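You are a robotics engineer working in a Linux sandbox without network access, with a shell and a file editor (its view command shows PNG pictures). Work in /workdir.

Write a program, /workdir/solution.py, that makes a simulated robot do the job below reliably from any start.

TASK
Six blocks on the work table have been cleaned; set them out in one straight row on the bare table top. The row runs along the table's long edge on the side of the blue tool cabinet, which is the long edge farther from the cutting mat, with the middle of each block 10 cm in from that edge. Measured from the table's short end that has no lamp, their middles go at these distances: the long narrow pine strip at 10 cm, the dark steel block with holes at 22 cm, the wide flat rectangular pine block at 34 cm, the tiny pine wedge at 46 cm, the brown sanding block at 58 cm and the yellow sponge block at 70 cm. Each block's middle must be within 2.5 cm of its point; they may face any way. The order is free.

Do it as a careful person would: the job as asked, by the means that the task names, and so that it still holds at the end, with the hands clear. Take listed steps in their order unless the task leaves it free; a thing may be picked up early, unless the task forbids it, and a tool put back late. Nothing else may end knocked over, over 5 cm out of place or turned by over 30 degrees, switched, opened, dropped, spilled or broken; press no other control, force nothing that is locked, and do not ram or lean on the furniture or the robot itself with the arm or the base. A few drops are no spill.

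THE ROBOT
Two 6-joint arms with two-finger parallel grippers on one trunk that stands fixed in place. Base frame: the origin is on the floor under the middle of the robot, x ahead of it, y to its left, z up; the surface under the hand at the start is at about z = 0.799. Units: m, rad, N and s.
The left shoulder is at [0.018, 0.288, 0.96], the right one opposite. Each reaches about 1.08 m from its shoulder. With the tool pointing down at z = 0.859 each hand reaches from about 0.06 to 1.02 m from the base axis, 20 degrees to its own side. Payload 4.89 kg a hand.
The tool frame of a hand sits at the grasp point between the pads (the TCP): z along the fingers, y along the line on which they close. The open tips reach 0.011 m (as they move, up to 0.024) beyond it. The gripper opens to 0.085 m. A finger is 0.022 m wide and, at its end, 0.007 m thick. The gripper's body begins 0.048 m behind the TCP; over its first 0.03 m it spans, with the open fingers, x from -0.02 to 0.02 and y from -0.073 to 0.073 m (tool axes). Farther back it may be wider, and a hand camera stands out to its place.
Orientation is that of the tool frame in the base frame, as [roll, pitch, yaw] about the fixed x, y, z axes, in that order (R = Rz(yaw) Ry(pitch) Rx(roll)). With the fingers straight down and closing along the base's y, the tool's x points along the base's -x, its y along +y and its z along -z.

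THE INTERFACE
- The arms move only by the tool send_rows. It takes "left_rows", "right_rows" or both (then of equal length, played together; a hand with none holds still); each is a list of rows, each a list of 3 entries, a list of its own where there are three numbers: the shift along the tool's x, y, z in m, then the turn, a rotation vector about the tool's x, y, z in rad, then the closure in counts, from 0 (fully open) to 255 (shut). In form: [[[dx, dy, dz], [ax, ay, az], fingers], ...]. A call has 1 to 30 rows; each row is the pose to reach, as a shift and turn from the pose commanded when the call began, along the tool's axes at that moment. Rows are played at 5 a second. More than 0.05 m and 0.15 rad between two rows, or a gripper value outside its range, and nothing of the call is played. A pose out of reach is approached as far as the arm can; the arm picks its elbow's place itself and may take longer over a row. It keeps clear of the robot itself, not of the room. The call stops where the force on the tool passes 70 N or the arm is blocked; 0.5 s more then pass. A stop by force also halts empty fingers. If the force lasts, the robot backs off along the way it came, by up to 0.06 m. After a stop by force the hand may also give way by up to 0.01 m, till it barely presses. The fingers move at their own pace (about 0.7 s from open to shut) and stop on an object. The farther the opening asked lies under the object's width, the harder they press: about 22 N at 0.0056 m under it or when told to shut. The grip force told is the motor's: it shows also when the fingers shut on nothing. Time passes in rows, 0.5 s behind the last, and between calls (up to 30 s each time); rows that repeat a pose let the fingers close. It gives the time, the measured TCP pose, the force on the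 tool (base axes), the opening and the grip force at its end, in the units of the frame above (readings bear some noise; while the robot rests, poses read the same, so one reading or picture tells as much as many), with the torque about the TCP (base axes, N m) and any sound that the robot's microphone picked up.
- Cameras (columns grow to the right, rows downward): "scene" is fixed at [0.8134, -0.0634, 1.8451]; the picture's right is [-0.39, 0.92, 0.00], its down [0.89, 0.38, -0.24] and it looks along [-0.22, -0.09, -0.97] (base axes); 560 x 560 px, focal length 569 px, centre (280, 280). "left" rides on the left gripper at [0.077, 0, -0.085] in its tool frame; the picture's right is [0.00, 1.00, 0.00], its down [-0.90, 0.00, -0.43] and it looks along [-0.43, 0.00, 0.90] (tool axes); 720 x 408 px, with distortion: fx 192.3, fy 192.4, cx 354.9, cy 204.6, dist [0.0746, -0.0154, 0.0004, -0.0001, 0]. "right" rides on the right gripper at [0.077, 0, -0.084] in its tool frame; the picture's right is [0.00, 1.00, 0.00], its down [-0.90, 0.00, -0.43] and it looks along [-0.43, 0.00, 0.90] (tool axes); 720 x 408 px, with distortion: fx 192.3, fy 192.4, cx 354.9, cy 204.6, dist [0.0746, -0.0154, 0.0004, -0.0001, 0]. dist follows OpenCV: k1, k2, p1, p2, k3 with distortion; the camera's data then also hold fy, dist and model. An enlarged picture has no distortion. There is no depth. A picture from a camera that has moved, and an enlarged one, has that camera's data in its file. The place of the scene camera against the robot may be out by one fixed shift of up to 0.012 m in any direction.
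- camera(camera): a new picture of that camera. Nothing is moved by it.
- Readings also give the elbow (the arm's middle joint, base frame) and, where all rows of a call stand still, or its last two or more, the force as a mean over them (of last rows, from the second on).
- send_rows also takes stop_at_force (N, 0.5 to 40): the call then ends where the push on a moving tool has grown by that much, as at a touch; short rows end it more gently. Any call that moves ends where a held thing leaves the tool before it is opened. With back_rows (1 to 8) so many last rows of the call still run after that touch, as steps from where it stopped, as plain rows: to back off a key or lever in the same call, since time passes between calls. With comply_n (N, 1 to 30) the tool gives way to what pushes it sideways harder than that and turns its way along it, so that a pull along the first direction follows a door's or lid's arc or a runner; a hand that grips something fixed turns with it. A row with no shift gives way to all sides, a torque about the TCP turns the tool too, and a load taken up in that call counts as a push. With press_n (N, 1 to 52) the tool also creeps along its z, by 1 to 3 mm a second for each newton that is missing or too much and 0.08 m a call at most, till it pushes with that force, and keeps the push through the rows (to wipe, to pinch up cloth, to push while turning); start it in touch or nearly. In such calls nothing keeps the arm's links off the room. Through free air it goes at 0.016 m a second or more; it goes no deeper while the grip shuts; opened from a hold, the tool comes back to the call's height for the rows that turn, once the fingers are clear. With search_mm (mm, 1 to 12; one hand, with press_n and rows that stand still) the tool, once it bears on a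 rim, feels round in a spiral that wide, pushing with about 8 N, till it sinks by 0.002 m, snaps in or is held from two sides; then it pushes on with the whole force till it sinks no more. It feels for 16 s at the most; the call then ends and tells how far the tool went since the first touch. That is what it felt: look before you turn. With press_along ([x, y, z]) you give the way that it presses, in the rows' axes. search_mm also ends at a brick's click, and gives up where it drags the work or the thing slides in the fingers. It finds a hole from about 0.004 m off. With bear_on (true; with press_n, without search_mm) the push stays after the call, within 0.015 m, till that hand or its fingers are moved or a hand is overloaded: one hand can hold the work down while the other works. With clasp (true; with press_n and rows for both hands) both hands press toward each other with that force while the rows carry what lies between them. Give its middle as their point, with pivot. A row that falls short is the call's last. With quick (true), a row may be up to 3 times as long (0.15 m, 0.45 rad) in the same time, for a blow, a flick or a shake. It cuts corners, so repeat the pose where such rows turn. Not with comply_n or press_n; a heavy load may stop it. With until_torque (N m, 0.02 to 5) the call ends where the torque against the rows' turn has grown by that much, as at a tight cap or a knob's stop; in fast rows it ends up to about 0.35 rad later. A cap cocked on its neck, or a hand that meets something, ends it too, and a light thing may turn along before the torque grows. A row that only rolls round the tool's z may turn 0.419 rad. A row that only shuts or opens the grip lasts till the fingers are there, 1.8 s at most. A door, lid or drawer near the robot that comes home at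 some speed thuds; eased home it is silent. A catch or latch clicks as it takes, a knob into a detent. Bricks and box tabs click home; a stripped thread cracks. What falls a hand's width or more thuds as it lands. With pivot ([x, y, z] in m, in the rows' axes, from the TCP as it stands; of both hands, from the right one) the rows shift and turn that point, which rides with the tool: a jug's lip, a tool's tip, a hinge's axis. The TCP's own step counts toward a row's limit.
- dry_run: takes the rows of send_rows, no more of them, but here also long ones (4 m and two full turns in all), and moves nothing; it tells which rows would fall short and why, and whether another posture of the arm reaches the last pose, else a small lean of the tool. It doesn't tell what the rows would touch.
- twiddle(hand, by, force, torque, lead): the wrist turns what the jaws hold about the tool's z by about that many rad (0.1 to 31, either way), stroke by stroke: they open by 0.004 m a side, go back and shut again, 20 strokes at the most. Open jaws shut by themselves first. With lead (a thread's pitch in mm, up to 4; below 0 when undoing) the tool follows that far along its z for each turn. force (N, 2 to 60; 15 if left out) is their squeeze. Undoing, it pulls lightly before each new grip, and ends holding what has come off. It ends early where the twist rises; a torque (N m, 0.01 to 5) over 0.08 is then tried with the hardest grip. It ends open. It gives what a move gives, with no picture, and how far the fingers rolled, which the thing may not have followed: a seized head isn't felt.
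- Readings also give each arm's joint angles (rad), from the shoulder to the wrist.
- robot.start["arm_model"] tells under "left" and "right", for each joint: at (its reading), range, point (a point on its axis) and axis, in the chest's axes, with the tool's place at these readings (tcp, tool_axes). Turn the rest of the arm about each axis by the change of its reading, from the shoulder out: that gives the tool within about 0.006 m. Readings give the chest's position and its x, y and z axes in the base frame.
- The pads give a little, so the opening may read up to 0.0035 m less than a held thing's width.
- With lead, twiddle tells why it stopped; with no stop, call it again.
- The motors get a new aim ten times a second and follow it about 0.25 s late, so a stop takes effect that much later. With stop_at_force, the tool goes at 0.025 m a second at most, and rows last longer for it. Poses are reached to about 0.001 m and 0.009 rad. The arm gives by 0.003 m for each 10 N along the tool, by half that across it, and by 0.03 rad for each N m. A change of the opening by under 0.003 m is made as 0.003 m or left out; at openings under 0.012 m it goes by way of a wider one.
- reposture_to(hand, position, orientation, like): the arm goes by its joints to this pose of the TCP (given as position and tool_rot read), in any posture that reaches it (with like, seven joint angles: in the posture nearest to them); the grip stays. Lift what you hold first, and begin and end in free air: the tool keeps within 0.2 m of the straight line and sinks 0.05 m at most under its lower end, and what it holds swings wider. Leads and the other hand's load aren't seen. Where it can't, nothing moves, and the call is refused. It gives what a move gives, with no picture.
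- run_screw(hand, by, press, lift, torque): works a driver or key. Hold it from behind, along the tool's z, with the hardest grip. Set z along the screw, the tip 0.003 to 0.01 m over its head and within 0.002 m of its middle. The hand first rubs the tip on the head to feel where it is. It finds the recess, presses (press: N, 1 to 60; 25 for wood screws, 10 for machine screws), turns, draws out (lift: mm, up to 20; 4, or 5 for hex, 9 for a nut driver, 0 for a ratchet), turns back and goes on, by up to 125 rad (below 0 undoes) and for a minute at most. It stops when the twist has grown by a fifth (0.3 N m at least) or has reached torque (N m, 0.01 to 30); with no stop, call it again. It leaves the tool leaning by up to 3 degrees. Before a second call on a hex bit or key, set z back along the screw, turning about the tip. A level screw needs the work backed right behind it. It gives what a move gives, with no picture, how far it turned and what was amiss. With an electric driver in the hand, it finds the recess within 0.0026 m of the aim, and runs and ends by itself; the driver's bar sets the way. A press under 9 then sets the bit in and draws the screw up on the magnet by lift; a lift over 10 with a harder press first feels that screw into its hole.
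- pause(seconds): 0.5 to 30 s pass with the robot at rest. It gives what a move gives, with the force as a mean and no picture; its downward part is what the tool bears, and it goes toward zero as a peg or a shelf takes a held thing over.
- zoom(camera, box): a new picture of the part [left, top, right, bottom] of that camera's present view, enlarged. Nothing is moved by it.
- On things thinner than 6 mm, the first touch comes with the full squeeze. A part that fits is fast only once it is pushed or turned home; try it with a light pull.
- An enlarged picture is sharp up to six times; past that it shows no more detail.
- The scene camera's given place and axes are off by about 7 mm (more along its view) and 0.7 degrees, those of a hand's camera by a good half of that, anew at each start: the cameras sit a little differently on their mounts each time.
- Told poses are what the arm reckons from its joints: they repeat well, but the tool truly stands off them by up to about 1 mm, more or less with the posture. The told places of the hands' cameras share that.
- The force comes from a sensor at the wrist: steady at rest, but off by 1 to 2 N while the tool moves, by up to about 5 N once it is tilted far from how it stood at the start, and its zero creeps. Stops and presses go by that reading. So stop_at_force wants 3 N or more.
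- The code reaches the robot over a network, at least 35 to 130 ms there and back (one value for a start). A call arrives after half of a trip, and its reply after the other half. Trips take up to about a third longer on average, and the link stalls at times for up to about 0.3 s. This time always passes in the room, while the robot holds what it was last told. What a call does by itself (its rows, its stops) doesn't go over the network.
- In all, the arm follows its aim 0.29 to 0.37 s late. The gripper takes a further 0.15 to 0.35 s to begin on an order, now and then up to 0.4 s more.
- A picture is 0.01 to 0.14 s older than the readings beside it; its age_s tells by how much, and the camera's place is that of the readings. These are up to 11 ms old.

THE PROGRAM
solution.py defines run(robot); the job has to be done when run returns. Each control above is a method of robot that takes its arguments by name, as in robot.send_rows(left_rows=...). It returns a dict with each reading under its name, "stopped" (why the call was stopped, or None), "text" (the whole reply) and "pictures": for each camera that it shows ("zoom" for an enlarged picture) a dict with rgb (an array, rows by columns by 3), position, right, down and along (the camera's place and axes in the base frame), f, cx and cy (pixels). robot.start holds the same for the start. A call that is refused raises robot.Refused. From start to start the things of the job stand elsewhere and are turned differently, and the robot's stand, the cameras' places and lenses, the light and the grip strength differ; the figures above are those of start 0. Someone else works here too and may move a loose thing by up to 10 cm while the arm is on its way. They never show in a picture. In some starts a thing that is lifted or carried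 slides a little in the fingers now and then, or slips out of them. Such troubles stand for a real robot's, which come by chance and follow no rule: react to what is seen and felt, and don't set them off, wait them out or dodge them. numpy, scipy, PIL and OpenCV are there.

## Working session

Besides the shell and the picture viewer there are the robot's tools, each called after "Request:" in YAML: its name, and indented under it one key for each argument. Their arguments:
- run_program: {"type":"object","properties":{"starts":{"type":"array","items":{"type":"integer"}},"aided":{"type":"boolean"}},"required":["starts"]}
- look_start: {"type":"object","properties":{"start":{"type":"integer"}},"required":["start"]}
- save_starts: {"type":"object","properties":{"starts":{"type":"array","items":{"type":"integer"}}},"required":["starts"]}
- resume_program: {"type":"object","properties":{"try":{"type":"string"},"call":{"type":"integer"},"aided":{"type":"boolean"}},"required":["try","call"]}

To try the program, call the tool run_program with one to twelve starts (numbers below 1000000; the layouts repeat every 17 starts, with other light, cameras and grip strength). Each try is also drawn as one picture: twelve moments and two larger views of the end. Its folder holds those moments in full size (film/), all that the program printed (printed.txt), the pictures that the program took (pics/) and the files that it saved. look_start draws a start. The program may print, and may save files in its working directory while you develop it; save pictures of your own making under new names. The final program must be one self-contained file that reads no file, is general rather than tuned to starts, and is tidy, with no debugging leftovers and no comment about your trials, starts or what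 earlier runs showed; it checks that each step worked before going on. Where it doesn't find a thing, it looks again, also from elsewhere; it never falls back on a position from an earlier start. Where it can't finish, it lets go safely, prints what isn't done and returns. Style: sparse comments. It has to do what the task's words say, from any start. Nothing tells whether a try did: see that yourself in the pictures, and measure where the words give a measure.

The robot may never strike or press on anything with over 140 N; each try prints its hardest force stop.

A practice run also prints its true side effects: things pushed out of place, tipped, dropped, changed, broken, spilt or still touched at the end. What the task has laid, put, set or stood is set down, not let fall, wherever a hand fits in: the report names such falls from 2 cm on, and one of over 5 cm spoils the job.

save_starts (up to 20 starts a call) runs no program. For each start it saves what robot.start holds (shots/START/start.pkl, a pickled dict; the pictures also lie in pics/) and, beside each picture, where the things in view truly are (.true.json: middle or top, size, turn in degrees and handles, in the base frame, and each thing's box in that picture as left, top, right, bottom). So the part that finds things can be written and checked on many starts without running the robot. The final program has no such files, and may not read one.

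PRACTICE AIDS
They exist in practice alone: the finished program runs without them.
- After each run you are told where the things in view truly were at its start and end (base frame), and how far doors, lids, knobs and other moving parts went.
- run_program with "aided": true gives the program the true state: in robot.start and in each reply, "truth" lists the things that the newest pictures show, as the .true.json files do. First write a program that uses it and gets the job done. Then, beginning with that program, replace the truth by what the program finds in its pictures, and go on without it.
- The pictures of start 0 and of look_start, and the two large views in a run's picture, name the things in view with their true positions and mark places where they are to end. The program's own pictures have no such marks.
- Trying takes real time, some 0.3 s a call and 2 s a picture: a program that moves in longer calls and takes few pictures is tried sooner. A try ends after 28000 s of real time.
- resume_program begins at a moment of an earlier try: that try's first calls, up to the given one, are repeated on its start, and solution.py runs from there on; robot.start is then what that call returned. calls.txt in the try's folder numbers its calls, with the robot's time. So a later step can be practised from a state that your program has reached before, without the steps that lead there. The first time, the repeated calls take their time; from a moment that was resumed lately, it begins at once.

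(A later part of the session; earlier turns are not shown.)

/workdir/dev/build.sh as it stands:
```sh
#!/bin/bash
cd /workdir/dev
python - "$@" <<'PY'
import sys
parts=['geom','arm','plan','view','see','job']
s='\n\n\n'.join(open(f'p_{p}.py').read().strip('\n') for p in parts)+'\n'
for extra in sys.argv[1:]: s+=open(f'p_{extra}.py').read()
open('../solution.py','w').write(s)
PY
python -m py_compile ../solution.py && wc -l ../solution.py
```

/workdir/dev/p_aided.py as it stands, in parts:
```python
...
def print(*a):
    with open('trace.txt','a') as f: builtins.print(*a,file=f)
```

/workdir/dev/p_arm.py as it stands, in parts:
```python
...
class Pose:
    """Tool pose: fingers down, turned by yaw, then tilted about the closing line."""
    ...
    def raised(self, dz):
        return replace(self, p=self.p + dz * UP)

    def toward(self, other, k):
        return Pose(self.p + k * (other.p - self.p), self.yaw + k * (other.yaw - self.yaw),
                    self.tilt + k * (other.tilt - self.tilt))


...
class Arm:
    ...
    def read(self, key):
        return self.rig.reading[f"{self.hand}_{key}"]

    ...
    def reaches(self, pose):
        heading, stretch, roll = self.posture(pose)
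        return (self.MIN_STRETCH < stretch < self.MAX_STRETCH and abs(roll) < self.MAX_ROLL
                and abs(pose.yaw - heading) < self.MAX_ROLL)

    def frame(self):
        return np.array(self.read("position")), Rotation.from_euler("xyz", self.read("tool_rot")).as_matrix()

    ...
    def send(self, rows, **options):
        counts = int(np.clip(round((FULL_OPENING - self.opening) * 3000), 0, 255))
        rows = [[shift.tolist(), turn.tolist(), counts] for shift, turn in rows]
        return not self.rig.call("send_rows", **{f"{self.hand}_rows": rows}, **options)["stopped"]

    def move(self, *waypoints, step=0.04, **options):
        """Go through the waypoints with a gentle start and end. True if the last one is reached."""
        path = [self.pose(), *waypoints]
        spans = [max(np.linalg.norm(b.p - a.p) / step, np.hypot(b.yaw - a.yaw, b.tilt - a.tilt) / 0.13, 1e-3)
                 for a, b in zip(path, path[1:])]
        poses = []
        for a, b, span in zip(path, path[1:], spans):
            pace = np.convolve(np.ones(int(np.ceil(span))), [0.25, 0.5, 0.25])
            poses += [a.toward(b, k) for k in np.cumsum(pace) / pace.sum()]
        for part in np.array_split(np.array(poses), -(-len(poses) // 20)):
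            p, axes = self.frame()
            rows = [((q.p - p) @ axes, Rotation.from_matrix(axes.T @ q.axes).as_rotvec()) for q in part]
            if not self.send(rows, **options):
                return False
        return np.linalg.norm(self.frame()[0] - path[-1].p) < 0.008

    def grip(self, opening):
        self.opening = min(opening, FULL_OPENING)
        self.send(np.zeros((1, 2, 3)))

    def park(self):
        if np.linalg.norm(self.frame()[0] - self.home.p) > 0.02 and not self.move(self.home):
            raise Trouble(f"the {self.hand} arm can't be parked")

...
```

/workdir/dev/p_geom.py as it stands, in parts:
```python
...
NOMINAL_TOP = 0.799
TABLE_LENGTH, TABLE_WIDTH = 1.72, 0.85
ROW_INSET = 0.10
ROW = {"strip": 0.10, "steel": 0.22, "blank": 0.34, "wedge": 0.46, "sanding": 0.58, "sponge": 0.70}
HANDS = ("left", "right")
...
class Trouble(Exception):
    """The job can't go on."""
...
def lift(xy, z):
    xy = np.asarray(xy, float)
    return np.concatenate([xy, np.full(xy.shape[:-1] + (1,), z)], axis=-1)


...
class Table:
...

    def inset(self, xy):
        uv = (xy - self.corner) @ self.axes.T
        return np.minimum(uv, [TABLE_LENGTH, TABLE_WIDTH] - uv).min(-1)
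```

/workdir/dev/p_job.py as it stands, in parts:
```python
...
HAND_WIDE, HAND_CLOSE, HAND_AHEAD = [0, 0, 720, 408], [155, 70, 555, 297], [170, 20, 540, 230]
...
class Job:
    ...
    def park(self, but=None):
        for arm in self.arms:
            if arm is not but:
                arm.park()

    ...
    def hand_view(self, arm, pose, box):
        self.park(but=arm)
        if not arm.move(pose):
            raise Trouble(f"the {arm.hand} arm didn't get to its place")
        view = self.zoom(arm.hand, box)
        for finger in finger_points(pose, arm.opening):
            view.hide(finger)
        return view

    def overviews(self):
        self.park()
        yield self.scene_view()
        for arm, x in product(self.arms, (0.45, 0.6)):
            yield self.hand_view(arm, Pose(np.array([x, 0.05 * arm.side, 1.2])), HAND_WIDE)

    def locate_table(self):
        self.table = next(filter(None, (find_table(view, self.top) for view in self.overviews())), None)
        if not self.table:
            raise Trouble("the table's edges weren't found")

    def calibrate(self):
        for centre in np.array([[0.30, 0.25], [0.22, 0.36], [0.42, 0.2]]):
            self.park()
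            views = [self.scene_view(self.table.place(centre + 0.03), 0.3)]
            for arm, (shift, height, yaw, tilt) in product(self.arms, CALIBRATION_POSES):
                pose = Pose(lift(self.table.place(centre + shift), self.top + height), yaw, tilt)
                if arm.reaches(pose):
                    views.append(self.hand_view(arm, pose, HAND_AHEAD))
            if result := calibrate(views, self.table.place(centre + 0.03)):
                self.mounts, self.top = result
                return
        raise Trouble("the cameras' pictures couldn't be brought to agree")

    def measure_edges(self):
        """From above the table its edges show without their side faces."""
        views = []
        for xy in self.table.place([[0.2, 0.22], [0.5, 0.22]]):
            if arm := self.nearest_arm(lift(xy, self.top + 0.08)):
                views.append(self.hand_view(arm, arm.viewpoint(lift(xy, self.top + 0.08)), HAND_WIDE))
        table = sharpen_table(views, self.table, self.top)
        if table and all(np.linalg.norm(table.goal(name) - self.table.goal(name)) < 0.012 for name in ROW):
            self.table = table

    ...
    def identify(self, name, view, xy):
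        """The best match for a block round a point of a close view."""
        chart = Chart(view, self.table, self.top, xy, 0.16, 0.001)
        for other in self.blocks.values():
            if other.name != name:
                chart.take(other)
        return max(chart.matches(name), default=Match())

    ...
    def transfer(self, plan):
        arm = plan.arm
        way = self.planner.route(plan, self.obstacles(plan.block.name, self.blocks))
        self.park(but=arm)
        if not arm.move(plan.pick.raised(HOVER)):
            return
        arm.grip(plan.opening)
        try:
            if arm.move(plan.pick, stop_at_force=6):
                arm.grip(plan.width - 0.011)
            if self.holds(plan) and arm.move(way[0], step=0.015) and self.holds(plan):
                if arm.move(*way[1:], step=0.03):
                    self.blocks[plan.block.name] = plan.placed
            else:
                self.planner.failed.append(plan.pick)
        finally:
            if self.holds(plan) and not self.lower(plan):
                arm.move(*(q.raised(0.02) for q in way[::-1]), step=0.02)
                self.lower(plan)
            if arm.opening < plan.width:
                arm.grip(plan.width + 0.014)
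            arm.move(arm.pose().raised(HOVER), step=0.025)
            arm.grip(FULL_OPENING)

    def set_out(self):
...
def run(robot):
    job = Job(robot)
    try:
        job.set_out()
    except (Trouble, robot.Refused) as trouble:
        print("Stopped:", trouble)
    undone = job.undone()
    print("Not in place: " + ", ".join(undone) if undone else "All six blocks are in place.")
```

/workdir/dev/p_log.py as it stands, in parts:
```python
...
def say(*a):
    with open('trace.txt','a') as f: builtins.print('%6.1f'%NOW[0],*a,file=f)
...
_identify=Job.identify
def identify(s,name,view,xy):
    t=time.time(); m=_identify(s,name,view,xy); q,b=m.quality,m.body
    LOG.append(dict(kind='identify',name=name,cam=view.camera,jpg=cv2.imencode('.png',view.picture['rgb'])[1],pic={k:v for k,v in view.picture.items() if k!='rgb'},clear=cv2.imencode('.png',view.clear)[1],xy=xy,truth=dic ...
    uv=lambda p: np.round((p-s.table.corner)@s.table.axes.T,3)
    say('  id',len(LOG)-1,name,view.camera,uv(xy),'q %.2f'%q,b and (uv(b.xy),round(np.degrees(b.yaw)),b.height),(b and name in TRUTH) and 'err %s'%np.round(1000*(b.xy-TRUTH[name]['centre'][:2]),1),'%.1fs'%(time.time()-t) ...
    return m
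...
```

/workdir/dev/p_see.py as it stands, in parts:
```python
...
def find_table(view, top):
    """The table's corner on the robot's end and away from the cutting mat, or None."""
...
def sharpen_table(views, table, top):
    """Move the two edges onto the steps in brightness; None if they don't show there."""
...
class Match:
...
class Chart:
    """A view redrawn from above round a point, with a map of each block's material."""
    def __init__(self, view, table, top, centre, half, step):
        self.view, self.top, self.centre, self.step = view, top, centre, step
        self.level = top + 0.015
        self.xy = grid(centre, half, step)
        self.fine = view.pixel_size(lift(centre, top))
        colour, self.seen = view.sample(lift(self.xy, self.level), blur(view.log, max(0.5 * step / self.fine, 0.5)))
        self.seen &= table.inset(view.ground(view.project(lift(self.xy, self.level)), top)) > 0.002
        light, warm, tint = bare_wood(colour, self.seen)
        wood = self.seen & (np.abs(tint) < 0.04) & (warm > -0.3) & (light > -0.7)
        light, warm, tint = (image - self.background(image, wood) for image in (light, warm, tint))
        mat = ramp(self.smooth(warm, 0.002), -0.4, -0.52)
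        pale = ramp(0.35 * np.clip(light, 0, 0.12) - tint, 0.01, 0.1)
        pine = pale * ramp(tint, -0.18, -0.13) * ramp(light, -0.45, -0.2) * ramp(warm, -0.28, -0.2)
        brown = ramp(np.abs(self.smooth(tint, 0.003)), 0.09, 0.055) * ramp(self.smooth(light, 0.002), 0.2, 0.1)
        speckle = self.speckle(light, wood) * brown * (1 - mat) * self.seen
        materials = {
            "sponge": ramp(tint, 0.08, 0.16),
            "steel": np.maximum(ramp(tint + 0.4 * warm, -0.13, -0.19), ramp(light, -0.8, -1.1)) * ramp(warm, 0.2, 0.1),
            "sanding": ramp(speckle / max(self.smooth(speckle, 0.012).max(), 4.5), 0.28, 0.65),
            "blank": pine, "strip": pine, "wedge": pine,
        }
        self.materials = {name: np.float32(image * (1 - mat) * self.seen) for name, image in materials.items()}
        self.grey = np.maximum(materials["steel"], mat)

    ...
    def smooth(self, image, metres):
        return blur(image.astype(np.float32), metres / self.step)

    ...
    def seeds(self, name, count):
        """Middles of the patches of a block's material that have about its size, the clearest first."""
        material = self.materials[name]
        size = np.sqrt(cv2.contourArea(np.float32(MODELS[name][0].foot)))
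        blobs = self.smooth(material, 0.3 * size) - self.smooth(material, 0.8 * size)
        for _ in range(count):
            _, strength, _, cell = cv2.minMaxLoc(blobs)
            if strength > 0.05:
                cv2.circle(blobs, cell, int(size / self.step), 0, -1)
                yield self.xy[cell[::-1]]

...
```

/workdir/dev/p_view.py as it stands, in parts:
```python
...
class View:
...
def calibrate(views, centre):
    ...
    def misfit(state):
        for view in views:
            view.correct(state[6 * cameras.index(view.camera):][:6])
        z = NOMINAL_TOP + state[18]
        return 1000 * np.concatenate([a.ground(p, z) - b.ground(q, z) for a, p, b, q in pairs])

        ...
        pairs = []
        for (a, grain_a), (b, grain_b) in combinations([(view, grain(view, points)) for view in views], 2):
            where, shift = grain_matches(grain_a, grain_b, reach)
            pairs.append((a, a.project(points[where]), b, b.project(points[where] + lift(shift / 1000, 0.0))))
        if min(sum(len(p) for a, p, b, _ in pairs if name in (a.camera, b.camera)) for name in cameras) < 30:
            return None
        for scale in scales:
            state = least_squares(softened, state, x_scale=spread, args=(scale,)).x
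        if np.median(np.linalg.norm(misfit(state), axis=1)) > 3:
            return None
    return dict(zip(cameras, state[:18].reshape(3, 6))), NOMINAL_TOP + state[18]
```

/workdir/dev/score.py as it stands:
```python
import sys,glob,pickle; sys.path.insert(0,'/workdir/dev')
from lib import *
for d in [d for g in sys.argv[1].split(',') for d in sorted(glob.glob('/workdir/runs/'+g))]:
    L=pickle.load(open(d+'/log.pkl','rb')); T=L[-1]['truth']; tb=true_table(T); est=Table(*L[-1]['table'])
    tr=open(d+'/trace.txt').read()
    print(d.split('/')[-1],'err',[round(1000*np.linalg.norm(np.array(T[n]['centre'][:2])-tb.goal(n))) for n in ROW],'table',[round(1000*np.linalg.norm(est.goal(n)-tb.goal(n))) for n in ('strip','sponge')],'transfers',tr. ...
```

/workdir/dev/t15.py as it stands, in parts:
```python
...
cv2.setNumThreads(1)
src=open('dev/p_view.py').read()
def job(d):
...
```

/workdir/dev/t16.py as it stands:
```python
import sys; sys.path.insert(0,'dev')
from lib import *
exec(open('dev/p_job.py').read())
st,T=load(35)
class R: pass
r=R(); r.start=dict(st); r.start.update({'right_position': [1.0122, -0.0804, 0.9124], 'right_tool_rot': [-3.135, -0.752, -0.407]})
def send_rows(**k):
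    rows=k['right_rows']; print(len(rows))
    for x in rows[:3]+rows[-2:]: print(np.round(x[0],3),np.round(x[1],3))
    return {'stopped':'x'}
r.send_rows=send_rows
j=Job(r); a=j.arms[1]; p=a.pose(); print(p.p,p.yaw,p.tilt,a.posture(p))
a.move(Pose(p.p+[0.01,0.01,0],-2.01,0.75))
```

```bash
cd /workdir; python - <<'E'
import re
def sub(path, old, new, count=1):
    s=open(path).read(); assert s.count(old)>=1,(path,old); assert count!=1 or s.count(old)==1,(path,old,s.count(old)); open(path,'w').write(s.replace(old,new))
s=open('dev/p_arm.py').read()
a=s.index('    def move(self'); b=s.index('    def grip(self')
s=s[:a]+'''    def stands_at(self, pose):
        p, axes = self.frame()
        return np.linalg.norm(p - pose.p) < 0.008 and np.abs(axes - pose.axes).max() < 0.06

    def move(self, *waypoints, step=0.04, **options):
        """Go through the waypoints in legs with a gentle start and end. True if the last one is reached."""
        for goal in waypoints:
            start = self.pose()
            turn = np.hypot(goal.yaw - start.yaw, goal.tilt - start.tilt)
            span = max(np.linalg.norm(goal.p - start.p) / step, turn / 0.13, 1)
            legs = int(np.ceil(span / 20))
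            pace = np.cumsum(np.convolve(np.ones(int(np.ceil(span / legs))), [1, 2, 1]))
            for leg in range(legs):
                poses = [start.toward(goal, (leg + k) / legs) for k in pace / pace[-1]]
                p, axes = self.frame()
                rows = [((q.p - p) @ axes, Rotation.from_matrix(axes.T @ q.axes).as_rotvec()) for q in poses]
                if not (self.send(rows, **options) and self.stands_at(poses[-1])):
                    return False
        return True

    def travel(self, goal):
        """Move through free air, with the hand drawn in where the straight way is out of reach."""
        start, detour = self.pose(), []
        if not all(self.reaches(start.toward(goal, k)) for k in np.linspace(0.1, 0.9, 9)):
            for pose in start, goal:
                out = (pose.p - self.base)[:2]
                xy = self.base[:2] + 0.55 * out / np.linalg.norm(out)
                detour.append(Pose(lift(xy, max(pose.p[2], NOMINAL_TOP + 0.14)), pose.yaw))
        arrived = self.move(*detour, goal)
        if self.rig.reading["stopped"]:
            raise Trouble(f"the {self.hand} arm met something on its way")
        return arrived

'''+s[b:]
s=s.replace('''        if np.linalg.norm(self.frame()[0] - self.home.p) > 0.02 and not self.move(self.home):
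''','''        if not (self.stands_at(self.home) or self.travel(self.home) or self.travel(self.home)):
''')
s=s.replace('if not (self.stands_at(self.home) or self.travel(self.home) or self.travel(self.home)):','if not (self.stands_at(self.home) or any(self.travel(self.home) for _ in range(2))):')
open('dev/p_arm.py','w').write(s)

sub('dev/p_geom.py','ROW_INSET = 0.10\n','WORK_LENGTH = 0.92\nROW_INSET = 0.10\n')
sub('dev/p_geom.py','''    def inset(self, xy):
        uv = (xy - self.corner) @ self.axes.T
''','''    def measure(self, xy):
        return (xy - self.corner) @ self.axes.T

    def inset(self, xy):
        uv = self.measure(xy)
''')
sub('dev/p_see.py','''        self.fine = view''','''        self.work_area = table.measure(self.xy)[..., 0] < WORK_LENGTH
        self.fine = view''')
sub('dev/p_see.py','''        blobs = self.smooth(material, 0.3 * size) - self.smooth(material, 0.8 * size)
''','''        blobs = (self.smooth(material, 0.3 * size) - self.smooth(material, 0.8 * size)) * self.work_area
''')
sub('dev/p_view.py','''        if np.median(np.linalg.norm(misfit(state), axis=1)) > 3:
            return None
''','''        if np.median(np.linalg.norm(misfit(state), axis=1)) > 3:
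            return None
        if abs(state[18]) < 0.006:  # the told height is better than a measured one that confirms it
            spread[18] = 0.0002
''')
sub('dev/p_job.py','''        self.park(but=arm)
        if not arm.move(pose):
            raise Trouble(f"the {arm.hand} arm didn't get to its place")
''','''        """The picture of a hand's camera from a pose, or None if the hand doesn't get there."""
        self.park(but=arm)
        if not arm.travel(pose):
            return None
''')
sub('dev/p_job.py','''        self.table = next(filter(None, (find_table(view, self.top) for view in self.overviews())), None)
''','''        self.table = next(filter(None, (find_table(view, self.top) for view in self.overviews() if view)), None)
''')
sub('dev/p_job.py','''                if arm.reaches(pose):
                    views.append(self.hand_view(arm, pose, HAND_AHEAD))
''','''                if arm.reaches(pose) and (view := self.hand_view(arm, pose, HAND_AHEAD)):
                    views.append(view)
''')
sub('dev/p_job.py','sharpen_table(views, self.table, self.top)','sharpen_table(filter(None, views), self.table, self.top)')
sub('dev/p_job.py','''        chart = Chart(view, self.table, self.top, xy, 0.16, 0.001)
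''','''        if view is None:
            return Match()
        chart = Chart(view, self.table, self.top, xy, 0.16, 0.001)
''')
sub('dev/p_job.py','''        if not arm.move(plan.pick.raised(HOVER)):
            return
''','''        if not arm.travel(plan.pick.raised(HOVER)):
            self.planner.failed.append(plan.pick)
            return
''')
sub('dev/p_job.py','''    try:
        job.set_out()
    except (Trouble, robot.Refused) as trouble:
        print("Stopped:", trouble)
''','''    for step in job.set_out, job.park:
        try:
            step()
        except (Trouble, robot.Refused) as trouble:
            print("Stopped:", trouble)
''')
sub('dev/p_log.py','''    t=time.time(); m=_identify''','''    if view is None: say('  no view',name); return _identify(s,name,view,xy)
    t=time.time(); m=_identify''')
E
sed -n 1,200p dev/p_view.py | sed -n '78,112p'; OMP_NUM_THREADS=1 python dev/t16.py
```

```text
def calibrate(views, centre):
    """The cameras' mount errors and the table's height that make all views of the grain agree, or None."""
    cameras = ("scene",) + HANDS
    spread = np.r_[[0.012] * 6, ([0.004] * 3 + [0.007] * 3) * 2, 0.008]
    state, pairs = np.zeros(19), []

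    def misfit(state):
        for view in views:
            view.correct(state[6 * cameras.index(view.camera):][:6])
        z = NOMINAL_TOP + state[18]
        return 1000 * np.concatenate([a.ground(p, z) - b.ground(q, z) for a, p, b, q in pairs])

    def softened(state, scale):
        errors = misfit(state).ravel()
        return np.r_[np.sign(errors) * scale * np.sqrt(np.log1p((errors / scale) ** 2)), 2 * state / spread]

    for reach, scales in ((48, (8, 2)), (8, (1.5,))):
        points = lift(grid(centre, 0.36, 0.001), NOMINAL_TOP + state[18])
        pairs = []
        for (a, grain_a), (b, grain_b) in combinations([(view, grain(view, points)) for view in views], 2):
            where, shift = grain_matches(grain_a, grain_b, reach)
            pairs.append((a, a.project(points[where]), b, b.project(points[where] + lift(shift / 1000, 0.0))))
        if min(sum(len(p) for a, p, b, _ in pairs if name in (a.camera, b.camera)) for name in cameras) < 30:
            return None
        for scale in scales:
            state = least_squares(softened, state, x_scale=spread, args=(scale,)).x
        if np.median(np.linalg.norm(misfit(state), axis=1)) > 3:
            return None
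        if abs(state[18]) < 0.006:  # the told height is better than a measured one that confirms it
            spread[18] = 0.0002
    return dict(zip(cameras, state[:18].reshape(3, 6))), NOMINAL_TOP + state[18]


[ 1.0122 -0.0804  0.9124] 2.739096135156343 0.7520108416255763 (np.float64(0.3176950790152573), np.float64(0.8076782893023436), np.float64(-2.5717227928307693))
21
[ 0. -0.  0.] [-0.025  0.     0.02 ]
[ 0. -0.  0.] [-0.089  0.     0.088]
[ 0.    -0.001  0.   ] [-0.174  0.     0.179]
[ 0.002 -0.006  0.002] [-1.602  0.005  1.711]
[ 0.002 -0.007  0.002] [-1.623  0.005  1.733]
```

```bash
cd /workdir; dev/build.sh log
```

```text
1044 ../solution.py
```

Request:
run_program:
  starts: [37,38,39,40,41,42,43,44,45,46,47,48]
  aided: true

```text
start 37: the program ran to its end; ended at 281 s after 160 calls; force stops 0; side effects: none; picture: runs/014_start37/film.png
truly, at the start (base frame, m): pine strip middle [0.536, 0.205, 0.808], turned 135.0 degrees; work table middle [1.135, -0.279, 0.4], turned 135.0 degrees; steel setup block middle [0.754, 0.187, 0.824], turned 135.0 degrees; pine blank middle [0.588, -0.097, 0.808], turned 135.0 degrees; wood scrap middle [0.831, 0.173, 0.808], turned 108.0 degrees; sanding block middle [0.787, -0.093, 0.814], turned 135.0 degrees; wax sponge middle [0.834, -0.347, 0.813]
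truly, at the end (base frame, m): pine strip middle [0.369, 0.031, 0.808], turned -135.0 degrees; work table middle [1.135, -0.279, 0.4], turned 135.0 degrees; steel setup block middle [0.457, -0.057, 0.824], turned -135.0 degrees; pine blank middle [0.539, -0.14, 0.808], turned -135.0 degrees; wood scrap middle [0.625, -0.229, 0.808], turned 47.0 degrees; sanding block middle [0.711, -0.306, 0.814], turned -135.0 degrees; wax sponge middle [0.792, -0.397, 0.813]
truly, parts that move: screw case lid turns from 0 (shut) to 115 (open) degrees: -0 at the start, -0 to -0 on the way, -0 at the end
All six blocks are in place.

start 38: the program ran to its end; ended at 316 s after 183 calls; force stops 0; side effects: none; picture: runs/014_start38/film.png
truly, at the start (base frame, m): pine strip middle [0.604, 0.189, 0.808], turned 135.0 degrees; work table middle [1.135, -0.208, 0.4], turned 135.0 degrees; steel setup block middle [0.758, 0.078, 0.824], turned 135.0 degrees; pine blank middle [0.685, 0.054, 0.808], turned 135.0 degrees; wood scrap middle [0.903, 0.08, 0.808], turned 62.0 degrees; sanding block middle [0.865, -0.074, 0.814], turned 135.0 degrees; wax sponge middle [0.812, -0.156, 0.813]; steel dish middle [0.955, 0.148, 0.807], turned 135.0 degrees; wood screw middle [0.97, 0.16, 0.805], turned 50.0 degrees
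truly, at the end (base frame, m): pine strip middle [0.367, 0.1, 0.808], turned -135.0 degrees; work table middle [1.135, -0.208, 0.4], turned 135.0 degrees; steel setup block middle [0.452, 0.013, 0.824], turned -135.0 degrees; pine blank middle [0.538, -0.07, 0.808], turned -135.0 degrees; wood scrap middle [0.623, -0.157, 0.808], turned 44.0 degrees; sanding block middle [0.709, -0.238, 0.814], turned -135.0 degrees; wax sponge middle [0.795, -0.322, 0.813]
truly, parts that move: screw case catch turns from 0 (shut) to 80 (open) degrees: -0 at the start, -0 to -0 on the way, -0 at the end; screw case lid turns from 0 (shut) to 115 (open) degrees: -0 at the start, -0 to -0 on the way, -0 at the end
All six blocks are in place.

start 39: the program ran to its end; ended at 265 s after 160 calls; force stops 0; side effects: none; picture: runs/014_start39/film.png
truly, at the start (base frame, m): pine strip middle [0.686, 0.238, 0.808], turned 135.0 degrees; work table middle [1.135, -0.138, 0.4], turned 135.0 degrees; steel setup block middle [0.888, 0.147, 0.824], turned 135.0 degrees; pine blank middle [0.592, 0.189, 0.808], turned 135.0 degrees; wood scrap middle [0.77, 0.038, 0.808], turned 151.0 degrees; sanding block middle [0.884, -0.003, 0.814], turned 135.0 degrees; wax sponge middle [0.897, -0.182, 0.813]; wood screw middle [0.953, 0.221, 0.805], turned 30.0 degrees; steel dish middle [0.955, 0.219, 0.807], turned 135.0 degrees
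truly, at the end (base frame, m): pine strip middle [0.369, 0.169, 0.808], turned -135.0 degrees; work table middle [1.135, -0.138, 0.4], turned 135.0 degrees; steel setup block middle [0.453, 0.085, 0.824], turned -135.0 degrees; pine blank middle [0.537, 0.0, 0.808], turned -135.0 degrees; wood scrap middle [0.624, -0.085, 0.808], turned -137.0 degrees; sanding block middle [0.71, -0.172, 0.814], turned 135.0 degrees; wax sponge middle [0.791, -0.256, 0.813]
truly, parts that move: screw case lid turns from 0 (shut) to 115 (open) degrees: -0 at the start, -0 to -0 on the way, -0 at the end; screw case catch turns from 0 (shut) to 80 (open) degrees: -0 at the start, -0 to -0 on the way, -0 at the end
All six blocks are in place.

start 40: the program ran to its end; ended at 345 s after 206 calls; force stops 0; side effects: none; picture: runs/014_start40/film.png
truly, at the start (base frame, m): pine strip middle [0.522, 0.308, 0.808], turned 135.0 degrees; work table middle [1.1, -0.173, 0.4], turned 135.0 degrees; steel setup block middle [0.658, 0.402, 0.824], turned 135.0 degrees; pine blank middle [0.606, 0.36, 0.808], turned 135.0 degrees; wood scrap middle [0.843, 0.111, 0.808], turned -5.0 degrees; sanding block middle [0.767, -0.006, 0.814], turned 135.0 degrees; wax sponge middle [0.73, -0.105, 0.813]; wood screw middle [0.905, 0.171, 0.805], turned -132.0 degrees; wood screw middle [0.917, 0.186, 0.805], turned 30.0 degrees; steel dish middle [0.919, 0.184, 0.807], turned 135.0 degrees; screw case lid middle [1.038, -0.202, 0.82], turned to -0.0 degrees (shut 0.0, open 115.0); wood screw middle [0.935, 0.196, 0.805], turned 50.0 degrees; clear screw case middle [1.039, -0.201, 0.809], turned 135.0 degrees; paste wax tin lid middle [1.011, -0.544, 0.83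], turned 135.0 degrees
truly, at the end (base frame, m): pine strip middle [0.334, 0.134, 0.808], turned 45.0 degrees; work table middle [1.1, -0.173, 0.4], turned 135.0 degrees; steel setup block middle [0.418, 0.049, 0.824], turned -135.0 degrees; pine blank middle [0.504, -0.036, 0.808], turned -135.0 degrees; wood scrap middle [0.588, -0.121, 0.808], turned 42.0 degrees; sanding block middle [0.675, -0.204, 0.814], turned -135.0 degrees; wax sponge middle [0.76, -0.288, 0.813]
truly, parts that move: screw case lid turns from 0 (shut) to 115 (open) degrees: -0 at the start, -0 to -0 on the way, -0 at the end
All six blocks are in place.

start 41: the program ran to its end; ended at 275 s after 158 calls; force stops 0; side effects: none; picture: runs/014_start41/film.png
truly, at the start (base frame, m): pine strip middle [0.692, 0.148, 0.808], turned 135.0 degrees; work table middle [1.206, -0.208, 0.4], turned 135.0 degrees; steel setup block middle [0.867, 0.211, 0.824], turned 135.0 degrees; pine blank middle [0.82, -0.161, 0.808], turned 135.0 degrees; wood scrap middle [0.807, -0.004, 0.808], turned 53.0 degrees; sanding block middle [0.945, -0.139, 0.814], turned 135.0 degrees; wax sponge middle [0.983, -0.291, 0.813]
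truly, at the end (base frame, m): pine strip middle [0.439, 0.101, 0.808], turned -135.0 degrees; work table middle [1.206, -0.208, 0.4], turned 135.0 degrees; steel setup block middle [0.524, 0.016, 0.824], turned -135.0 degrees; pine blank middle [0.609, -0.07, 0.808], turned -135.0 degrees; wood scrap middle [0.694, -0.155, 0.808], turned 43.0 degrees; sanding block middle [0.781, -0.237, 0.814], turned -135.0 degrees; wax sponge middle [0.864, -0.323, 0.813]
truly, parts that move: screw case lid turns from 0 (shut) to 115 (open) degrees: -0 at the start, -0 to -0 on the way, -0 at the end; screw case catch turns from 0 (shut) to 80 (open) degrees: -0 at the start, -0 to -0 on the way, -0 at the end
All six blocks are in place.

start 42: the program ran to its end; ended at 286 s after 160 calls; force stops 0; side effects: none; picture: runs/014_start42/film.png
truly, at the start (base frame, m): pine strip middle [0.533, 0.243, 0.808], turned 135.0 degrees; work table middle [1.135, -0.208, 0.4], turned 135.0 degrees; steel setup block middle [0.687, 0.363, 0.824], turned 135.0 degrees; pine blank middle [0.784, 0.141, 0.808], turned 135.0 degrees; wood scrap middle [0.79, 0.279, 0.808], turned -91.0 degrees; sanding block middle [0.68, -0.05, 0.814], turned 135.0 degrees; wax sponge middle [0.883, -0.086, 0.813]
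truly, at the end (base frame, m): pine strip middle [0.37, 0.099, 0.808], turned -135.0 degrees; work table middle [1.135, -0.208, 0.4], turned 135.0 degrees; steel setup block middle [0.455, 0.014, 0.824], turned -135.0 degrees; pine blank middle [0.538, -0.069, 0.808], turned -135.0 degrees; wood scrap middle [0.622, -0.157, 0.808], turned -135.0 degrees; sanding block middle [0.71, -0.239, 0.814], turned -135.0 degrees; wax sponge middle [0.794, -0.323, 0.813]
truly, parts that move: screw case lid turns from 0 (shut) to 115 (open) degrees: -0 at the start, -0 to -0 on the way, -0 at the end
All six blocks are in place.

start 43: the program ran to its end; ended at 267 s after 156 calls; force stops 0; side effects: none; picture: runs/014_start43/film.png
truly, at the start (base frame, m): pine strip middle [0.637, 0.233, 0.808], turned 135.0 degrees; work table middle [1.206, -0.208, 0.4], turned 135.0 degrees; steel setup block middle [0.783, 0.148, 0.824], turned 135.0 degrees; pine blank middle [0.641, -0.14, 0.808], turned 135.0 degrees; wood scrap middle [0.891, 0.059, 0.808], turned 169.0 degrees; sanding block middle [0.951, -0.125, 0.814], turned 135.0 degrees; wax sponge middle [0.908, -0.267, 0.813]
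truly, at the end (base frame, m): pine strip middle [0.439, 0.097, 0.808], turned -135.0 degrees; work table middle [1.206, -0.208, 0.4], turned 135.0 degrees; steel setup block middle [0.523, 0.014, 0.824], turned -135.0 degrees; pine blank middle [0.609, -0.071, 0.808], turned -135.0 degrees; wood scrap middle [0.693, -0.154, 0.808], turned -137.0 degrees; sanding block middle [0.782, -0.239, 0.814], turned -134.0 degrees; wax sponge middle [0.865, -0.324, 0.813]
truly, parts that move: screw case lid turns from 0 (shut) to 115 (open) degrees: -0 at the start, -0 to -0 on the way, -0 at the end; screw case catch turns from 0 (shut) to 80 (open) degrees: -0 at the start, -0 to -0 on the way, -0 at the end
All six blocks are in place.

start 44: the program ran to its end; ended at 281 s after 158 calls; force stops 0; side effects: none; picture: runs/014_start44/film.png
truly, at the start (base frame, m): pine strip middle [0.6, 0.259, 0.808], turned 135.0 degrees; work table middle [1.135, -0.208, 0.4], turned 135.0 degrees; steel setup block middle [0.759, 0.142, 0.824], turned 135.0 degrees; pine blank middle [0.6, -0.009, 0.808], turned 135.0 degrees; wood scrap middle [0.868, 0.218, 0.808], turned -156.0 degrees; sanding block middle [0.742, -0.074, 0.814], turned 135.0 degrees; wax sponge middle [0.917, -0.153, 0.813]
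truly, at the end (base frame, m): pine strip middle [0.369, 0.1, 0.808], turned -135.0 degrees; work table middle [1.135, -0.208, 0.4], turned 135.0 degrees; steel setup block middle [0.455, 0.015, 0.824], turned -135.0 degrees; pine blank middle [0.538, -0.069, 0.808], turned -135.0 degrees; wood scrap middle [0.625, -0.154, 0.808], turned -137.0 degrees; sanding block middle [0.711, -0.237, 0.814], turned -135.0 degrees; wax sponge middle [0.796, -0.322, 0.813]
truly, parts that move: screw case lid turns from 0 (shut) to 115 (open) degrees: -0 at the start, -0 to -0 on the way, -0 at the end; screw case catch turns from 0 (shut) to 80 (open) degrees: -0 at the start, -0 to -0 on the way, -0 at the end
All six blocks are in place.

start 45: the program ran to its end; ended at 264 s after 161 calls; force stops 0; side effects: none; picture: runs/014_start45/film.png
truly, at the start (base frame, m): pine strip middle [0.67, 0.18, 0.808], turned 135.0 degrees; work table middle [1.17, -0.244, 0.4], turned 135.0 degrees; steel setup block middle [0.779, 0.112, 0.824], turned 135.0 degrees; pine blank middle [0.666, -0.185, 0.808], turned 135.0 degrees; wood scrap middle [0.923, 0.176, 0.808], turned 21.0 degrees; sanding block middle [0.839, -0.183, 0.814], turned 135.0 degrees; wax sponge middle [0.972, -0.31, 0.813]
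truly, at the end (base frame, m): pine strip middle [0.405, 0.062, 0.808], turned -135.0 degrees; work table middle [1.17, -0.244, 0.4], turned 135.0 degrees; steel setup block middle [0.489, -0.021, 0.824], turned -135.0 degrees; pine blank middle [0.575, -0.107, 0.808], turned -135.0 degrees; wood scrap middle [0.659, -0.191, 0.808], turned 43.0 degrees; sanding block middle [0.746, -0.274, 0.814], turned -134.0 degrees; wax sponge middle [0.826, -0.364, 0.813]
truly, parts that move: screw case lid turns from 0 (shut) to 115 (open) degrees: -0 at the start, -0 to -0 on the way, -0 at the end; screw case catch turns from 0 (shut) to 80 (open) degrees: -0 at the start, -0 to -0 on the way, -0 at the end
All six blocks are in place.

start 46: the program ran to its end; ended at 282 s after 162 calls; force stops 0; side effects: none; picture: runs/014_start46/film.png
truly, at the start (base frame, m): pine strip middle [0.649, 0.236, 0.808], turned 135.0 degrees; work table middle [1.17, -0.244, 0.4], turned 135.0 degrees; steel setup block middle [0.798, 0.208, 0.824], turned 135.0 degrees; pine blank middle [0.688, 0.059, 0.808], turned 135.0 degrees; wood scrap middle [0.796, 0.117, 0.808], turned 16.0 degrees; sanding block middle [0.878, -0.069, 0.814], turned 135.0 degrees; wax sponge middle [0.95, -0.156, 0.813]
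truly, at the end (base frame, m): pine strip middle [0.404, 0.066, 0.808], turned -135.0 degrees; work table middle [1.17, -0.244, 0.4], turned 135.0 degrees; steel setup block middle [0.491, -0.02, 0.824], turned -135.0 degrees; pine blank middle [0.573, -0.105, 0.808], turned -135.0 degrees; wood scrap middle [0.661, -0.19, 0.808], turned 43.0 degrees; sanding block middle [0.746, -0.272, 0.814], turned -135.0 degrees; wax sponge middle [0.825, -0.362, 0.813]
truly, parts that move: screw case catch turns from 0 (shut) to 80 (open) degrees: -0 at the start, -0 to -0 on the way, -0 at the end; screw case lid turns from 0 (shut) to 115 (open) degrees: -0 at the start, -0 to -0 on the way, -0 at the end
All six blocks are in place.

start 47: the program ran to its end; ended at 262 s after 159 calls; force stops 0; side effects: none; picture: runs/014_start47/film.png
truly, at the start (base frame, m): pine strip middle [0.586, 0.17, 0.808], turned 135.0 degrees; work table middle [1.135, -0.208, 0.4], turned 135.0 degrees; steel setup block middle [0.768, 0.083, 0.824], turned 135.0 degrees; pine blank middle [0.602, -0.086, 0.808], turned 135.0 degrees; wood scrap middle [0.661, 0.097, 0.808], turned 117.0 degrees; sanding block middle [0.846, -0.054, 0.814], turned 135.0 degrees; wax sponge middle [0.943, -0.252, 0.813]
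truly, at the end (base frame, m): pine strip middle [0.369, 0.101, 0.808], turned -136.0 degrees; work table middle [1.135, -0.208, 0.4], turned 135.0 degrees; steel setup block middle [0.455, 0.014, 0.824], turned -135.0 degrees; pine blank middle [0.539, -0.071, 0.808], turned -135.0 degrees; wood scrap middle [0.623, -0.156, 0.808], turned 48.0 degrees; sanding block middle [0.711, -0.238, 0.814], turned -135.0 degrees; wax sponge middle [0.791, -0.327, 0.813]
truly, parts that move: screw case lid turns from 0 (shut) to 115 (open) degrees: -0 at the start, -0 to -0 on the way, -0 at the end; screw case catch turns from 0 (shut) to 80 (open) degrees: -0 at the start, -0 to -0 on the way, -0 at the end
All six blocks are in place.

start 48: the program ran to its end; ended at 269 s after 157 calls; force stops 0; side effects: none; picture: runs/014_start48/film.png
truly, at the start (base frame, m): pine strip middle [0.577, 0.164, 0.808], turned 135.0 degrees; work table middle [1.135, -0.208, 0.4], turned 135.0 degrees; steel setup block middle [0.707, 0.082, 0.824], turned 135.0 degrees; pine blank middle [0.614, -0.156, 0.808], turned 135.0 degrees; wood scrap middle [0.819, 0.108, 0.808], turned -62.0 degrees; sanding block middle [0.85, -0.099, 0.814], turned 135.0 degrees; wax sponge middle [0.859, -0.354, 0.813]
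truly, at the end (base frame, m): pine strip middle [0.369, 0.098, 0.808], turned -135.0 degrees; work table middle [1.135, -0.208, 0.4], turned 135.0 degrees; steel setup block middle [0.454, 0.014, 0.824], turned -135.0 degrees; pine blank middle [0.538, -0.072, 0.808], turned -135.0 degrees; wood scrap middle [0.623, -0.156, 0.808], turned -135.0 degrees; sanding block middle [0.711, -0.239, 0.814], turned -134.0 degrees; wax sponge middle [0.796, -0.324, 0.813]
truly, parts that move: screw case lid turns from 0 (shut) to 115 (open) degrees: -0 at the start, -0 to -0 on the way, -0 at the end
All six blocks are in place.
```

```bash
cd /workdir; python dev/score.py '014_*'; grep -h "goalerr\|^ *[0-9.]* table" runs/014_*/trace.txt; grep -c "id " runs/014_start40/trace.txt; grep -v "  id " runs/014_start40/trace.txt | cut -c1-170 | head -80
```

```text
014_start37 err [3, 4, 2, 4, 6, 1] table [1, 1] transfers 6 ids 50 slips 0  277.5 end 360s real
014_start38 err [1, 2, 1, 2, 3, 4] table [0, 0] transfers 7 ids 56 slips 1  312.7 end 398s real
014_start39 err [1, 0, 1, 2, 4, 2] table [1, 1] transfers 6 ids 50 slips 0  261.6 end 354s real
014_start40 err [1, 1, 2, 1, 3, 3] table [2, 1] transfers 8 ids 67 slips 0  341.4 end 452s real
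014_start41 err [1, 1, 1, 1, 4, 2] table [1, 0] transfers 6 ids 49 slips 0  271.2 end 363s real
014_start42 err [2, 2, 1, 2, 3, 3] table [1, 1] transfers 6 ids 48 slips 0  282.3 end 384s real
014_start43 err [3, 1, 1, 1, 4, 2] table [1, 2] transfers 6 ids 48 slips 0  263.9 end 362s real
014_start44 err [1, 2, 1, 3, 5, 5] table [1, 2] transfers 6 ids 48 slips 0  277.5 end 372s real
014_start45 err [3, 1, 3, 2, 4, 3] table [2, 2] transfers 6 ids 52 slips 0  260.8 end 379s real
014_start46 err [3, 4, 1, 4, 5, 2] table [1, 1] transfers 6 ids 49 slips 0  278.4 end 392s real
014_start47 err [2, 2, 2, 1, 4, 3] table [1, 1] transfers 6 ids 51 slips 0  259.4 end 351s real
014_start48 err [2, 2, 2, 1, 4, 4] table [2, 1] transfers 6 ids 49 slips 0  265.3 end 370s real
   5.8 table [0.2189 0.0109] -44.33 top 0.799
  48.6 table [0.2273 0.0286] -44.98 top 0.799
  60.3 goalerr [[0.6, 0.7], [0.6, 0.9], [0.7, 0.4], [0.7, 1.3]]
   5.7 table [0.2208 0.0995] -44.77 top 0.799
  47.4 table [0.2268 0.0993] -45.05 top 0.7992
  58.3 goalerr [[0.6, 0.0], [0.6, -0.5], [0.1, -0.3], [0.1, 0.1]]
   5.3 table [0.2283 0.1624] -45.05 top 0.799
  46.3 table [0.2277 0.1691] -45.05 top 0.7992
  56.7 goalerr [[1.4, 0.5], [1.4, -0.1], [0.9, 1.1], [0.9, 0.5]]
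   6.1 table [0.1697 0.1273] -45.08 top 0.799
  47.6 table [0.1924 0.134 ] -45.11 top 0.799
  58.3 goalerr [[1.3, 0.1], [1.3, -1.0], [1.0, 1.1], [1.0, -0.1]]
   6.1 table [0.3007 0.1101] -45.07 top 0.799
  48.8 table [0.2959 0.0991] -44.98 top 0.7991
  60.5 goalerr [[-0.7, -1.4], [-0.7, -1.1], [-0.2, 0.9], [-0.2, 0.4]]
   5.8 table [0.2053 0.1027] -45.18 top 0.799
  48.4 table [0.2277 0.0995] -45.1 top 0.799
  59.6 goalerr [[1.2, 0.7], [1.2, -0.4], [1.3, 0.8], [1.3, -0.1]]
   5.7 table [0.3105 0.106 ] -45.01 top 0.799
  48.2 table [0.2963 0.0989] -45.09 top 0.7991
  59.6 goalerr [[-0.1, -1.5], [-0.1, -2.4], [0.9, -1.2], [0.9, -1.5]]
   6.0 table [0.2193 0.1038] -44.42 top 0.799
  48.4 table [0.2267 0.1003] -45.02 top 0.7991
  59.5 goalerr [[-0.3, 0.7], [-0.3, 0.5], [0.7, 1.0], [0.7, 1.7]]
   5.5 table [0.2659 0.0702] -45.56 top 0.799
  46.7 table [0.2618 0.0633] -45.03 top 0.799
  57.6 goalerr [[0.6, 0.1], [0.6, -0.2], [1.8, 0.7], [1.8, 0.2]]
   5.6 table [0.2523 0.0577] -44.75 top 0.799
  47.8 table [0.2614 0.0633] -44.87 top 0.7991
  59.0 goalerr [[0.0, 0.1], [0.0, 1.4], [-0.1, 1.4], [-0.1, 1.3]]
   5.6 table [0.2142 0.0868] -45.84 top 0.799
  46.4 table [0.2271 0.0991] -45.05 top 0.7989
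  57.1 goalerr [[1.0, 0.1], [1.0, -0.4], [0.9, 0.3], [0.9, 0.5]]
   5.8 table [0.2312 0.0985] -45.02 top 0.799
  47.2 table [0.2273 0.0997] -45.04 top 0.799
  58.3 goalerr [[0.7, 0.7], [0.7, 0.2], [1.5, 0.2], [1.5, 0.0]]
67
   6.1 table [0.1697 0.1273] -45.08 top 0.799
  47.6 table [0.1924 0.134 ] -45.11 top 0.799
  58.3 edges [0.1929 0.1349] -45.11 True
  58.3 goalerr [[1.3, 0.1], [1.3, -1.0], [1.0, 1.1], [1.0, -0.1]]
  62.3 survey 0
  76.7 transfer strip right cost 0.9 w 0.045 o 0.061 yaw 2.35->0.78 tilt 0.00 to [0.1 0.1] clutter [[0.57, 0.78], [0.48, 0.55], [0.76, 0.62], [0.81, 0.36]]
  86.1   holds True 0.0451 40.8 dz -0.0001
  87.6   holds True 0.0451 39.8 dz 0.0201
  91.5   holds True 0.0448 40.4 dz 0.0199
  93.5   STOP stopped in row 7 (right hand): the force on the tool changed by as muc
  94.8   STOP stopped in row 4 (right hand): the force on the tool changed by as muc
  94.8   lowered True dz 0.0054
 104.1 survey 12
 113.0 transfer sponge right cost 0.9 w 0.046 o 0.070 yaw 0.69->0.78 tilt 0.00 to [0.7 0.1] clutter [[0.56, 0.77], [0.48, 0.55], [0.76, 0.62], [0.81, 0.36]]
 121.5   holds True 0.0361 5.2 dz 0.0017
 123.1   holds True 0.0361 4.2 dz 0.0188
 125.6   holds True 0.0361 4.7 dz 0.0198
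 127.8   STOP stopped in row 8 (right hand): the force on the tool changed by as muc
 127.8   lowered True dz 0.0021
 136.2 survey 20
 145.0 transfer wedge left cost 1.1 w 0.019 o 0.035 yaw -0.07->0.78 tilt 0.00 to [0.46 0.1 ] clutter [[0.57, 0.78], [0.48, 0.55], [0.76, 0.63], [0.81, 0.36]]
 154.4   holds True 0.0185 34.9 dz 0.0005
 155.9   holds True 0.0185 34.2 dz 0.0198
 161.0   holds True 0.0185 34.6 dz 0.0191
 163.3   STOP stopped in row 8 (left hand): the force on the tool changed by as much
 163.3   lowered True dz 0.0003
 173.1 survey 28
 182.1 transfer sanding right cost 1.1 w 0.062 o 0.085 yaw -0.79->0.78 tilt 0.00 to [0.58 0.1 ] clutter [[0.57, 0.78], [0.48, 0.55], [0.77, 0.62], [0.81, 0.36]]
 188.9   STOP stopped in row 5 (right hand): the force on the tool changed by as muc
 188.9   holds False 0.0851 0.2 dz 0.0169
 188.9   holds False 0.0851 0.2 dz 0.0169
 196.3 survey 36
 205.1 transfer sanding right cost 1.2 w 0.062 o 0.085 yaw -0.88->0.78 tilt 0.00 to [0.58 0.1 ] clutter [[0.57, 0.78], [0.48, 0.55], [0.76, 0.63], [0.81, 0.36]]
 213.7   holds True 0.0619 40.6 dz 0.0001
 215.3   holds True 0.0619 40.4 dz 0.0197
 219.0   holds True 0.0619 40.5 dz 0.0205
 220.3   STOP stopped in row 3 (right hand): the force on the tool changed by as muc
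 221.6   STOP stopped in row 4 (right hand): the force on the tool changed by as muc
 221.6   lowered False dz 0.0200
 229.1   STOP stopped in row 8 (right hand): the force on the tool changed by as muc
 230.4   STOP stopped in row 4 (right hand): the force on the tool changed by as muc
 230.4   lowered False dz 0.0199
 239.2 survey 44
 248.7 transfer sanding right cost 1.2 w 0.062 o 0.085 yaw -0.87->0.78 tilt 0.00 to [0.58 0.1 ] clutter [[0.57, 0.78], [0.49, 0.55], [0.76, 0.62], [0.81, 0.36]]
 257.4   holds True 0.0619 41.3 dz -0.0001
 259.0   holds True 0.0619 41.2 dz 0.0200
 262.8   holds True 0.0619 41.3 dz 0.0208
 265.1   STOP stopped in row 8 (right hand): the force on the tool changed by as muc
 265.1   lowered True dz -0.0002
 273.4 survey 53
 280.4 transfer steel left cost 1.9 w 0.025 o 0.049 yaw -0.79->0.78 tilt 0.00 to [0.22 0.1 ] clutter [[0.58, 0.78], [0.48, 0.56], [0.76, 0.61], [0.82, 0.36]]
 289.6   holds True 0.0252 41.7 dz -0.0001
 291.4   holds True 0.0252 42.1 dz 0.0350
 295.6   holds True 0.0252 41.7 dz 0.0348
 298.3   STOP stopped in row 11 (left hand): the force on the tool changed by as muc
 299.6   STOP stopped in row 4 (left hand): the force on the tool changed by as much
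 299.6   lowered True dz 0.0060
 308.4 survey 61
 315.4 transfer blank left cost 1.3 w 0.075 o 0.085 yaw -0.79->0.78 tilt 0.00 to [0.34 0.1 ] clutter [[0.57, 0.78], [0.48, 0.56], [0.76, 0.61], [0.81, 0.36]]
 323.9   holds True 0.0748 41.4 dz 0.0005
 325.5   holds True 0.0748 41.5 dz 0.0201
 330.8   holds True 0.0748 42.0 dz 0.0199
 333.0   STOP stopped in row 8 (left hand): the force on the tool changed by as much
 333.0   lowered True dz 0.0006
 341.4 survey 69
 341.4 end 452s real
```

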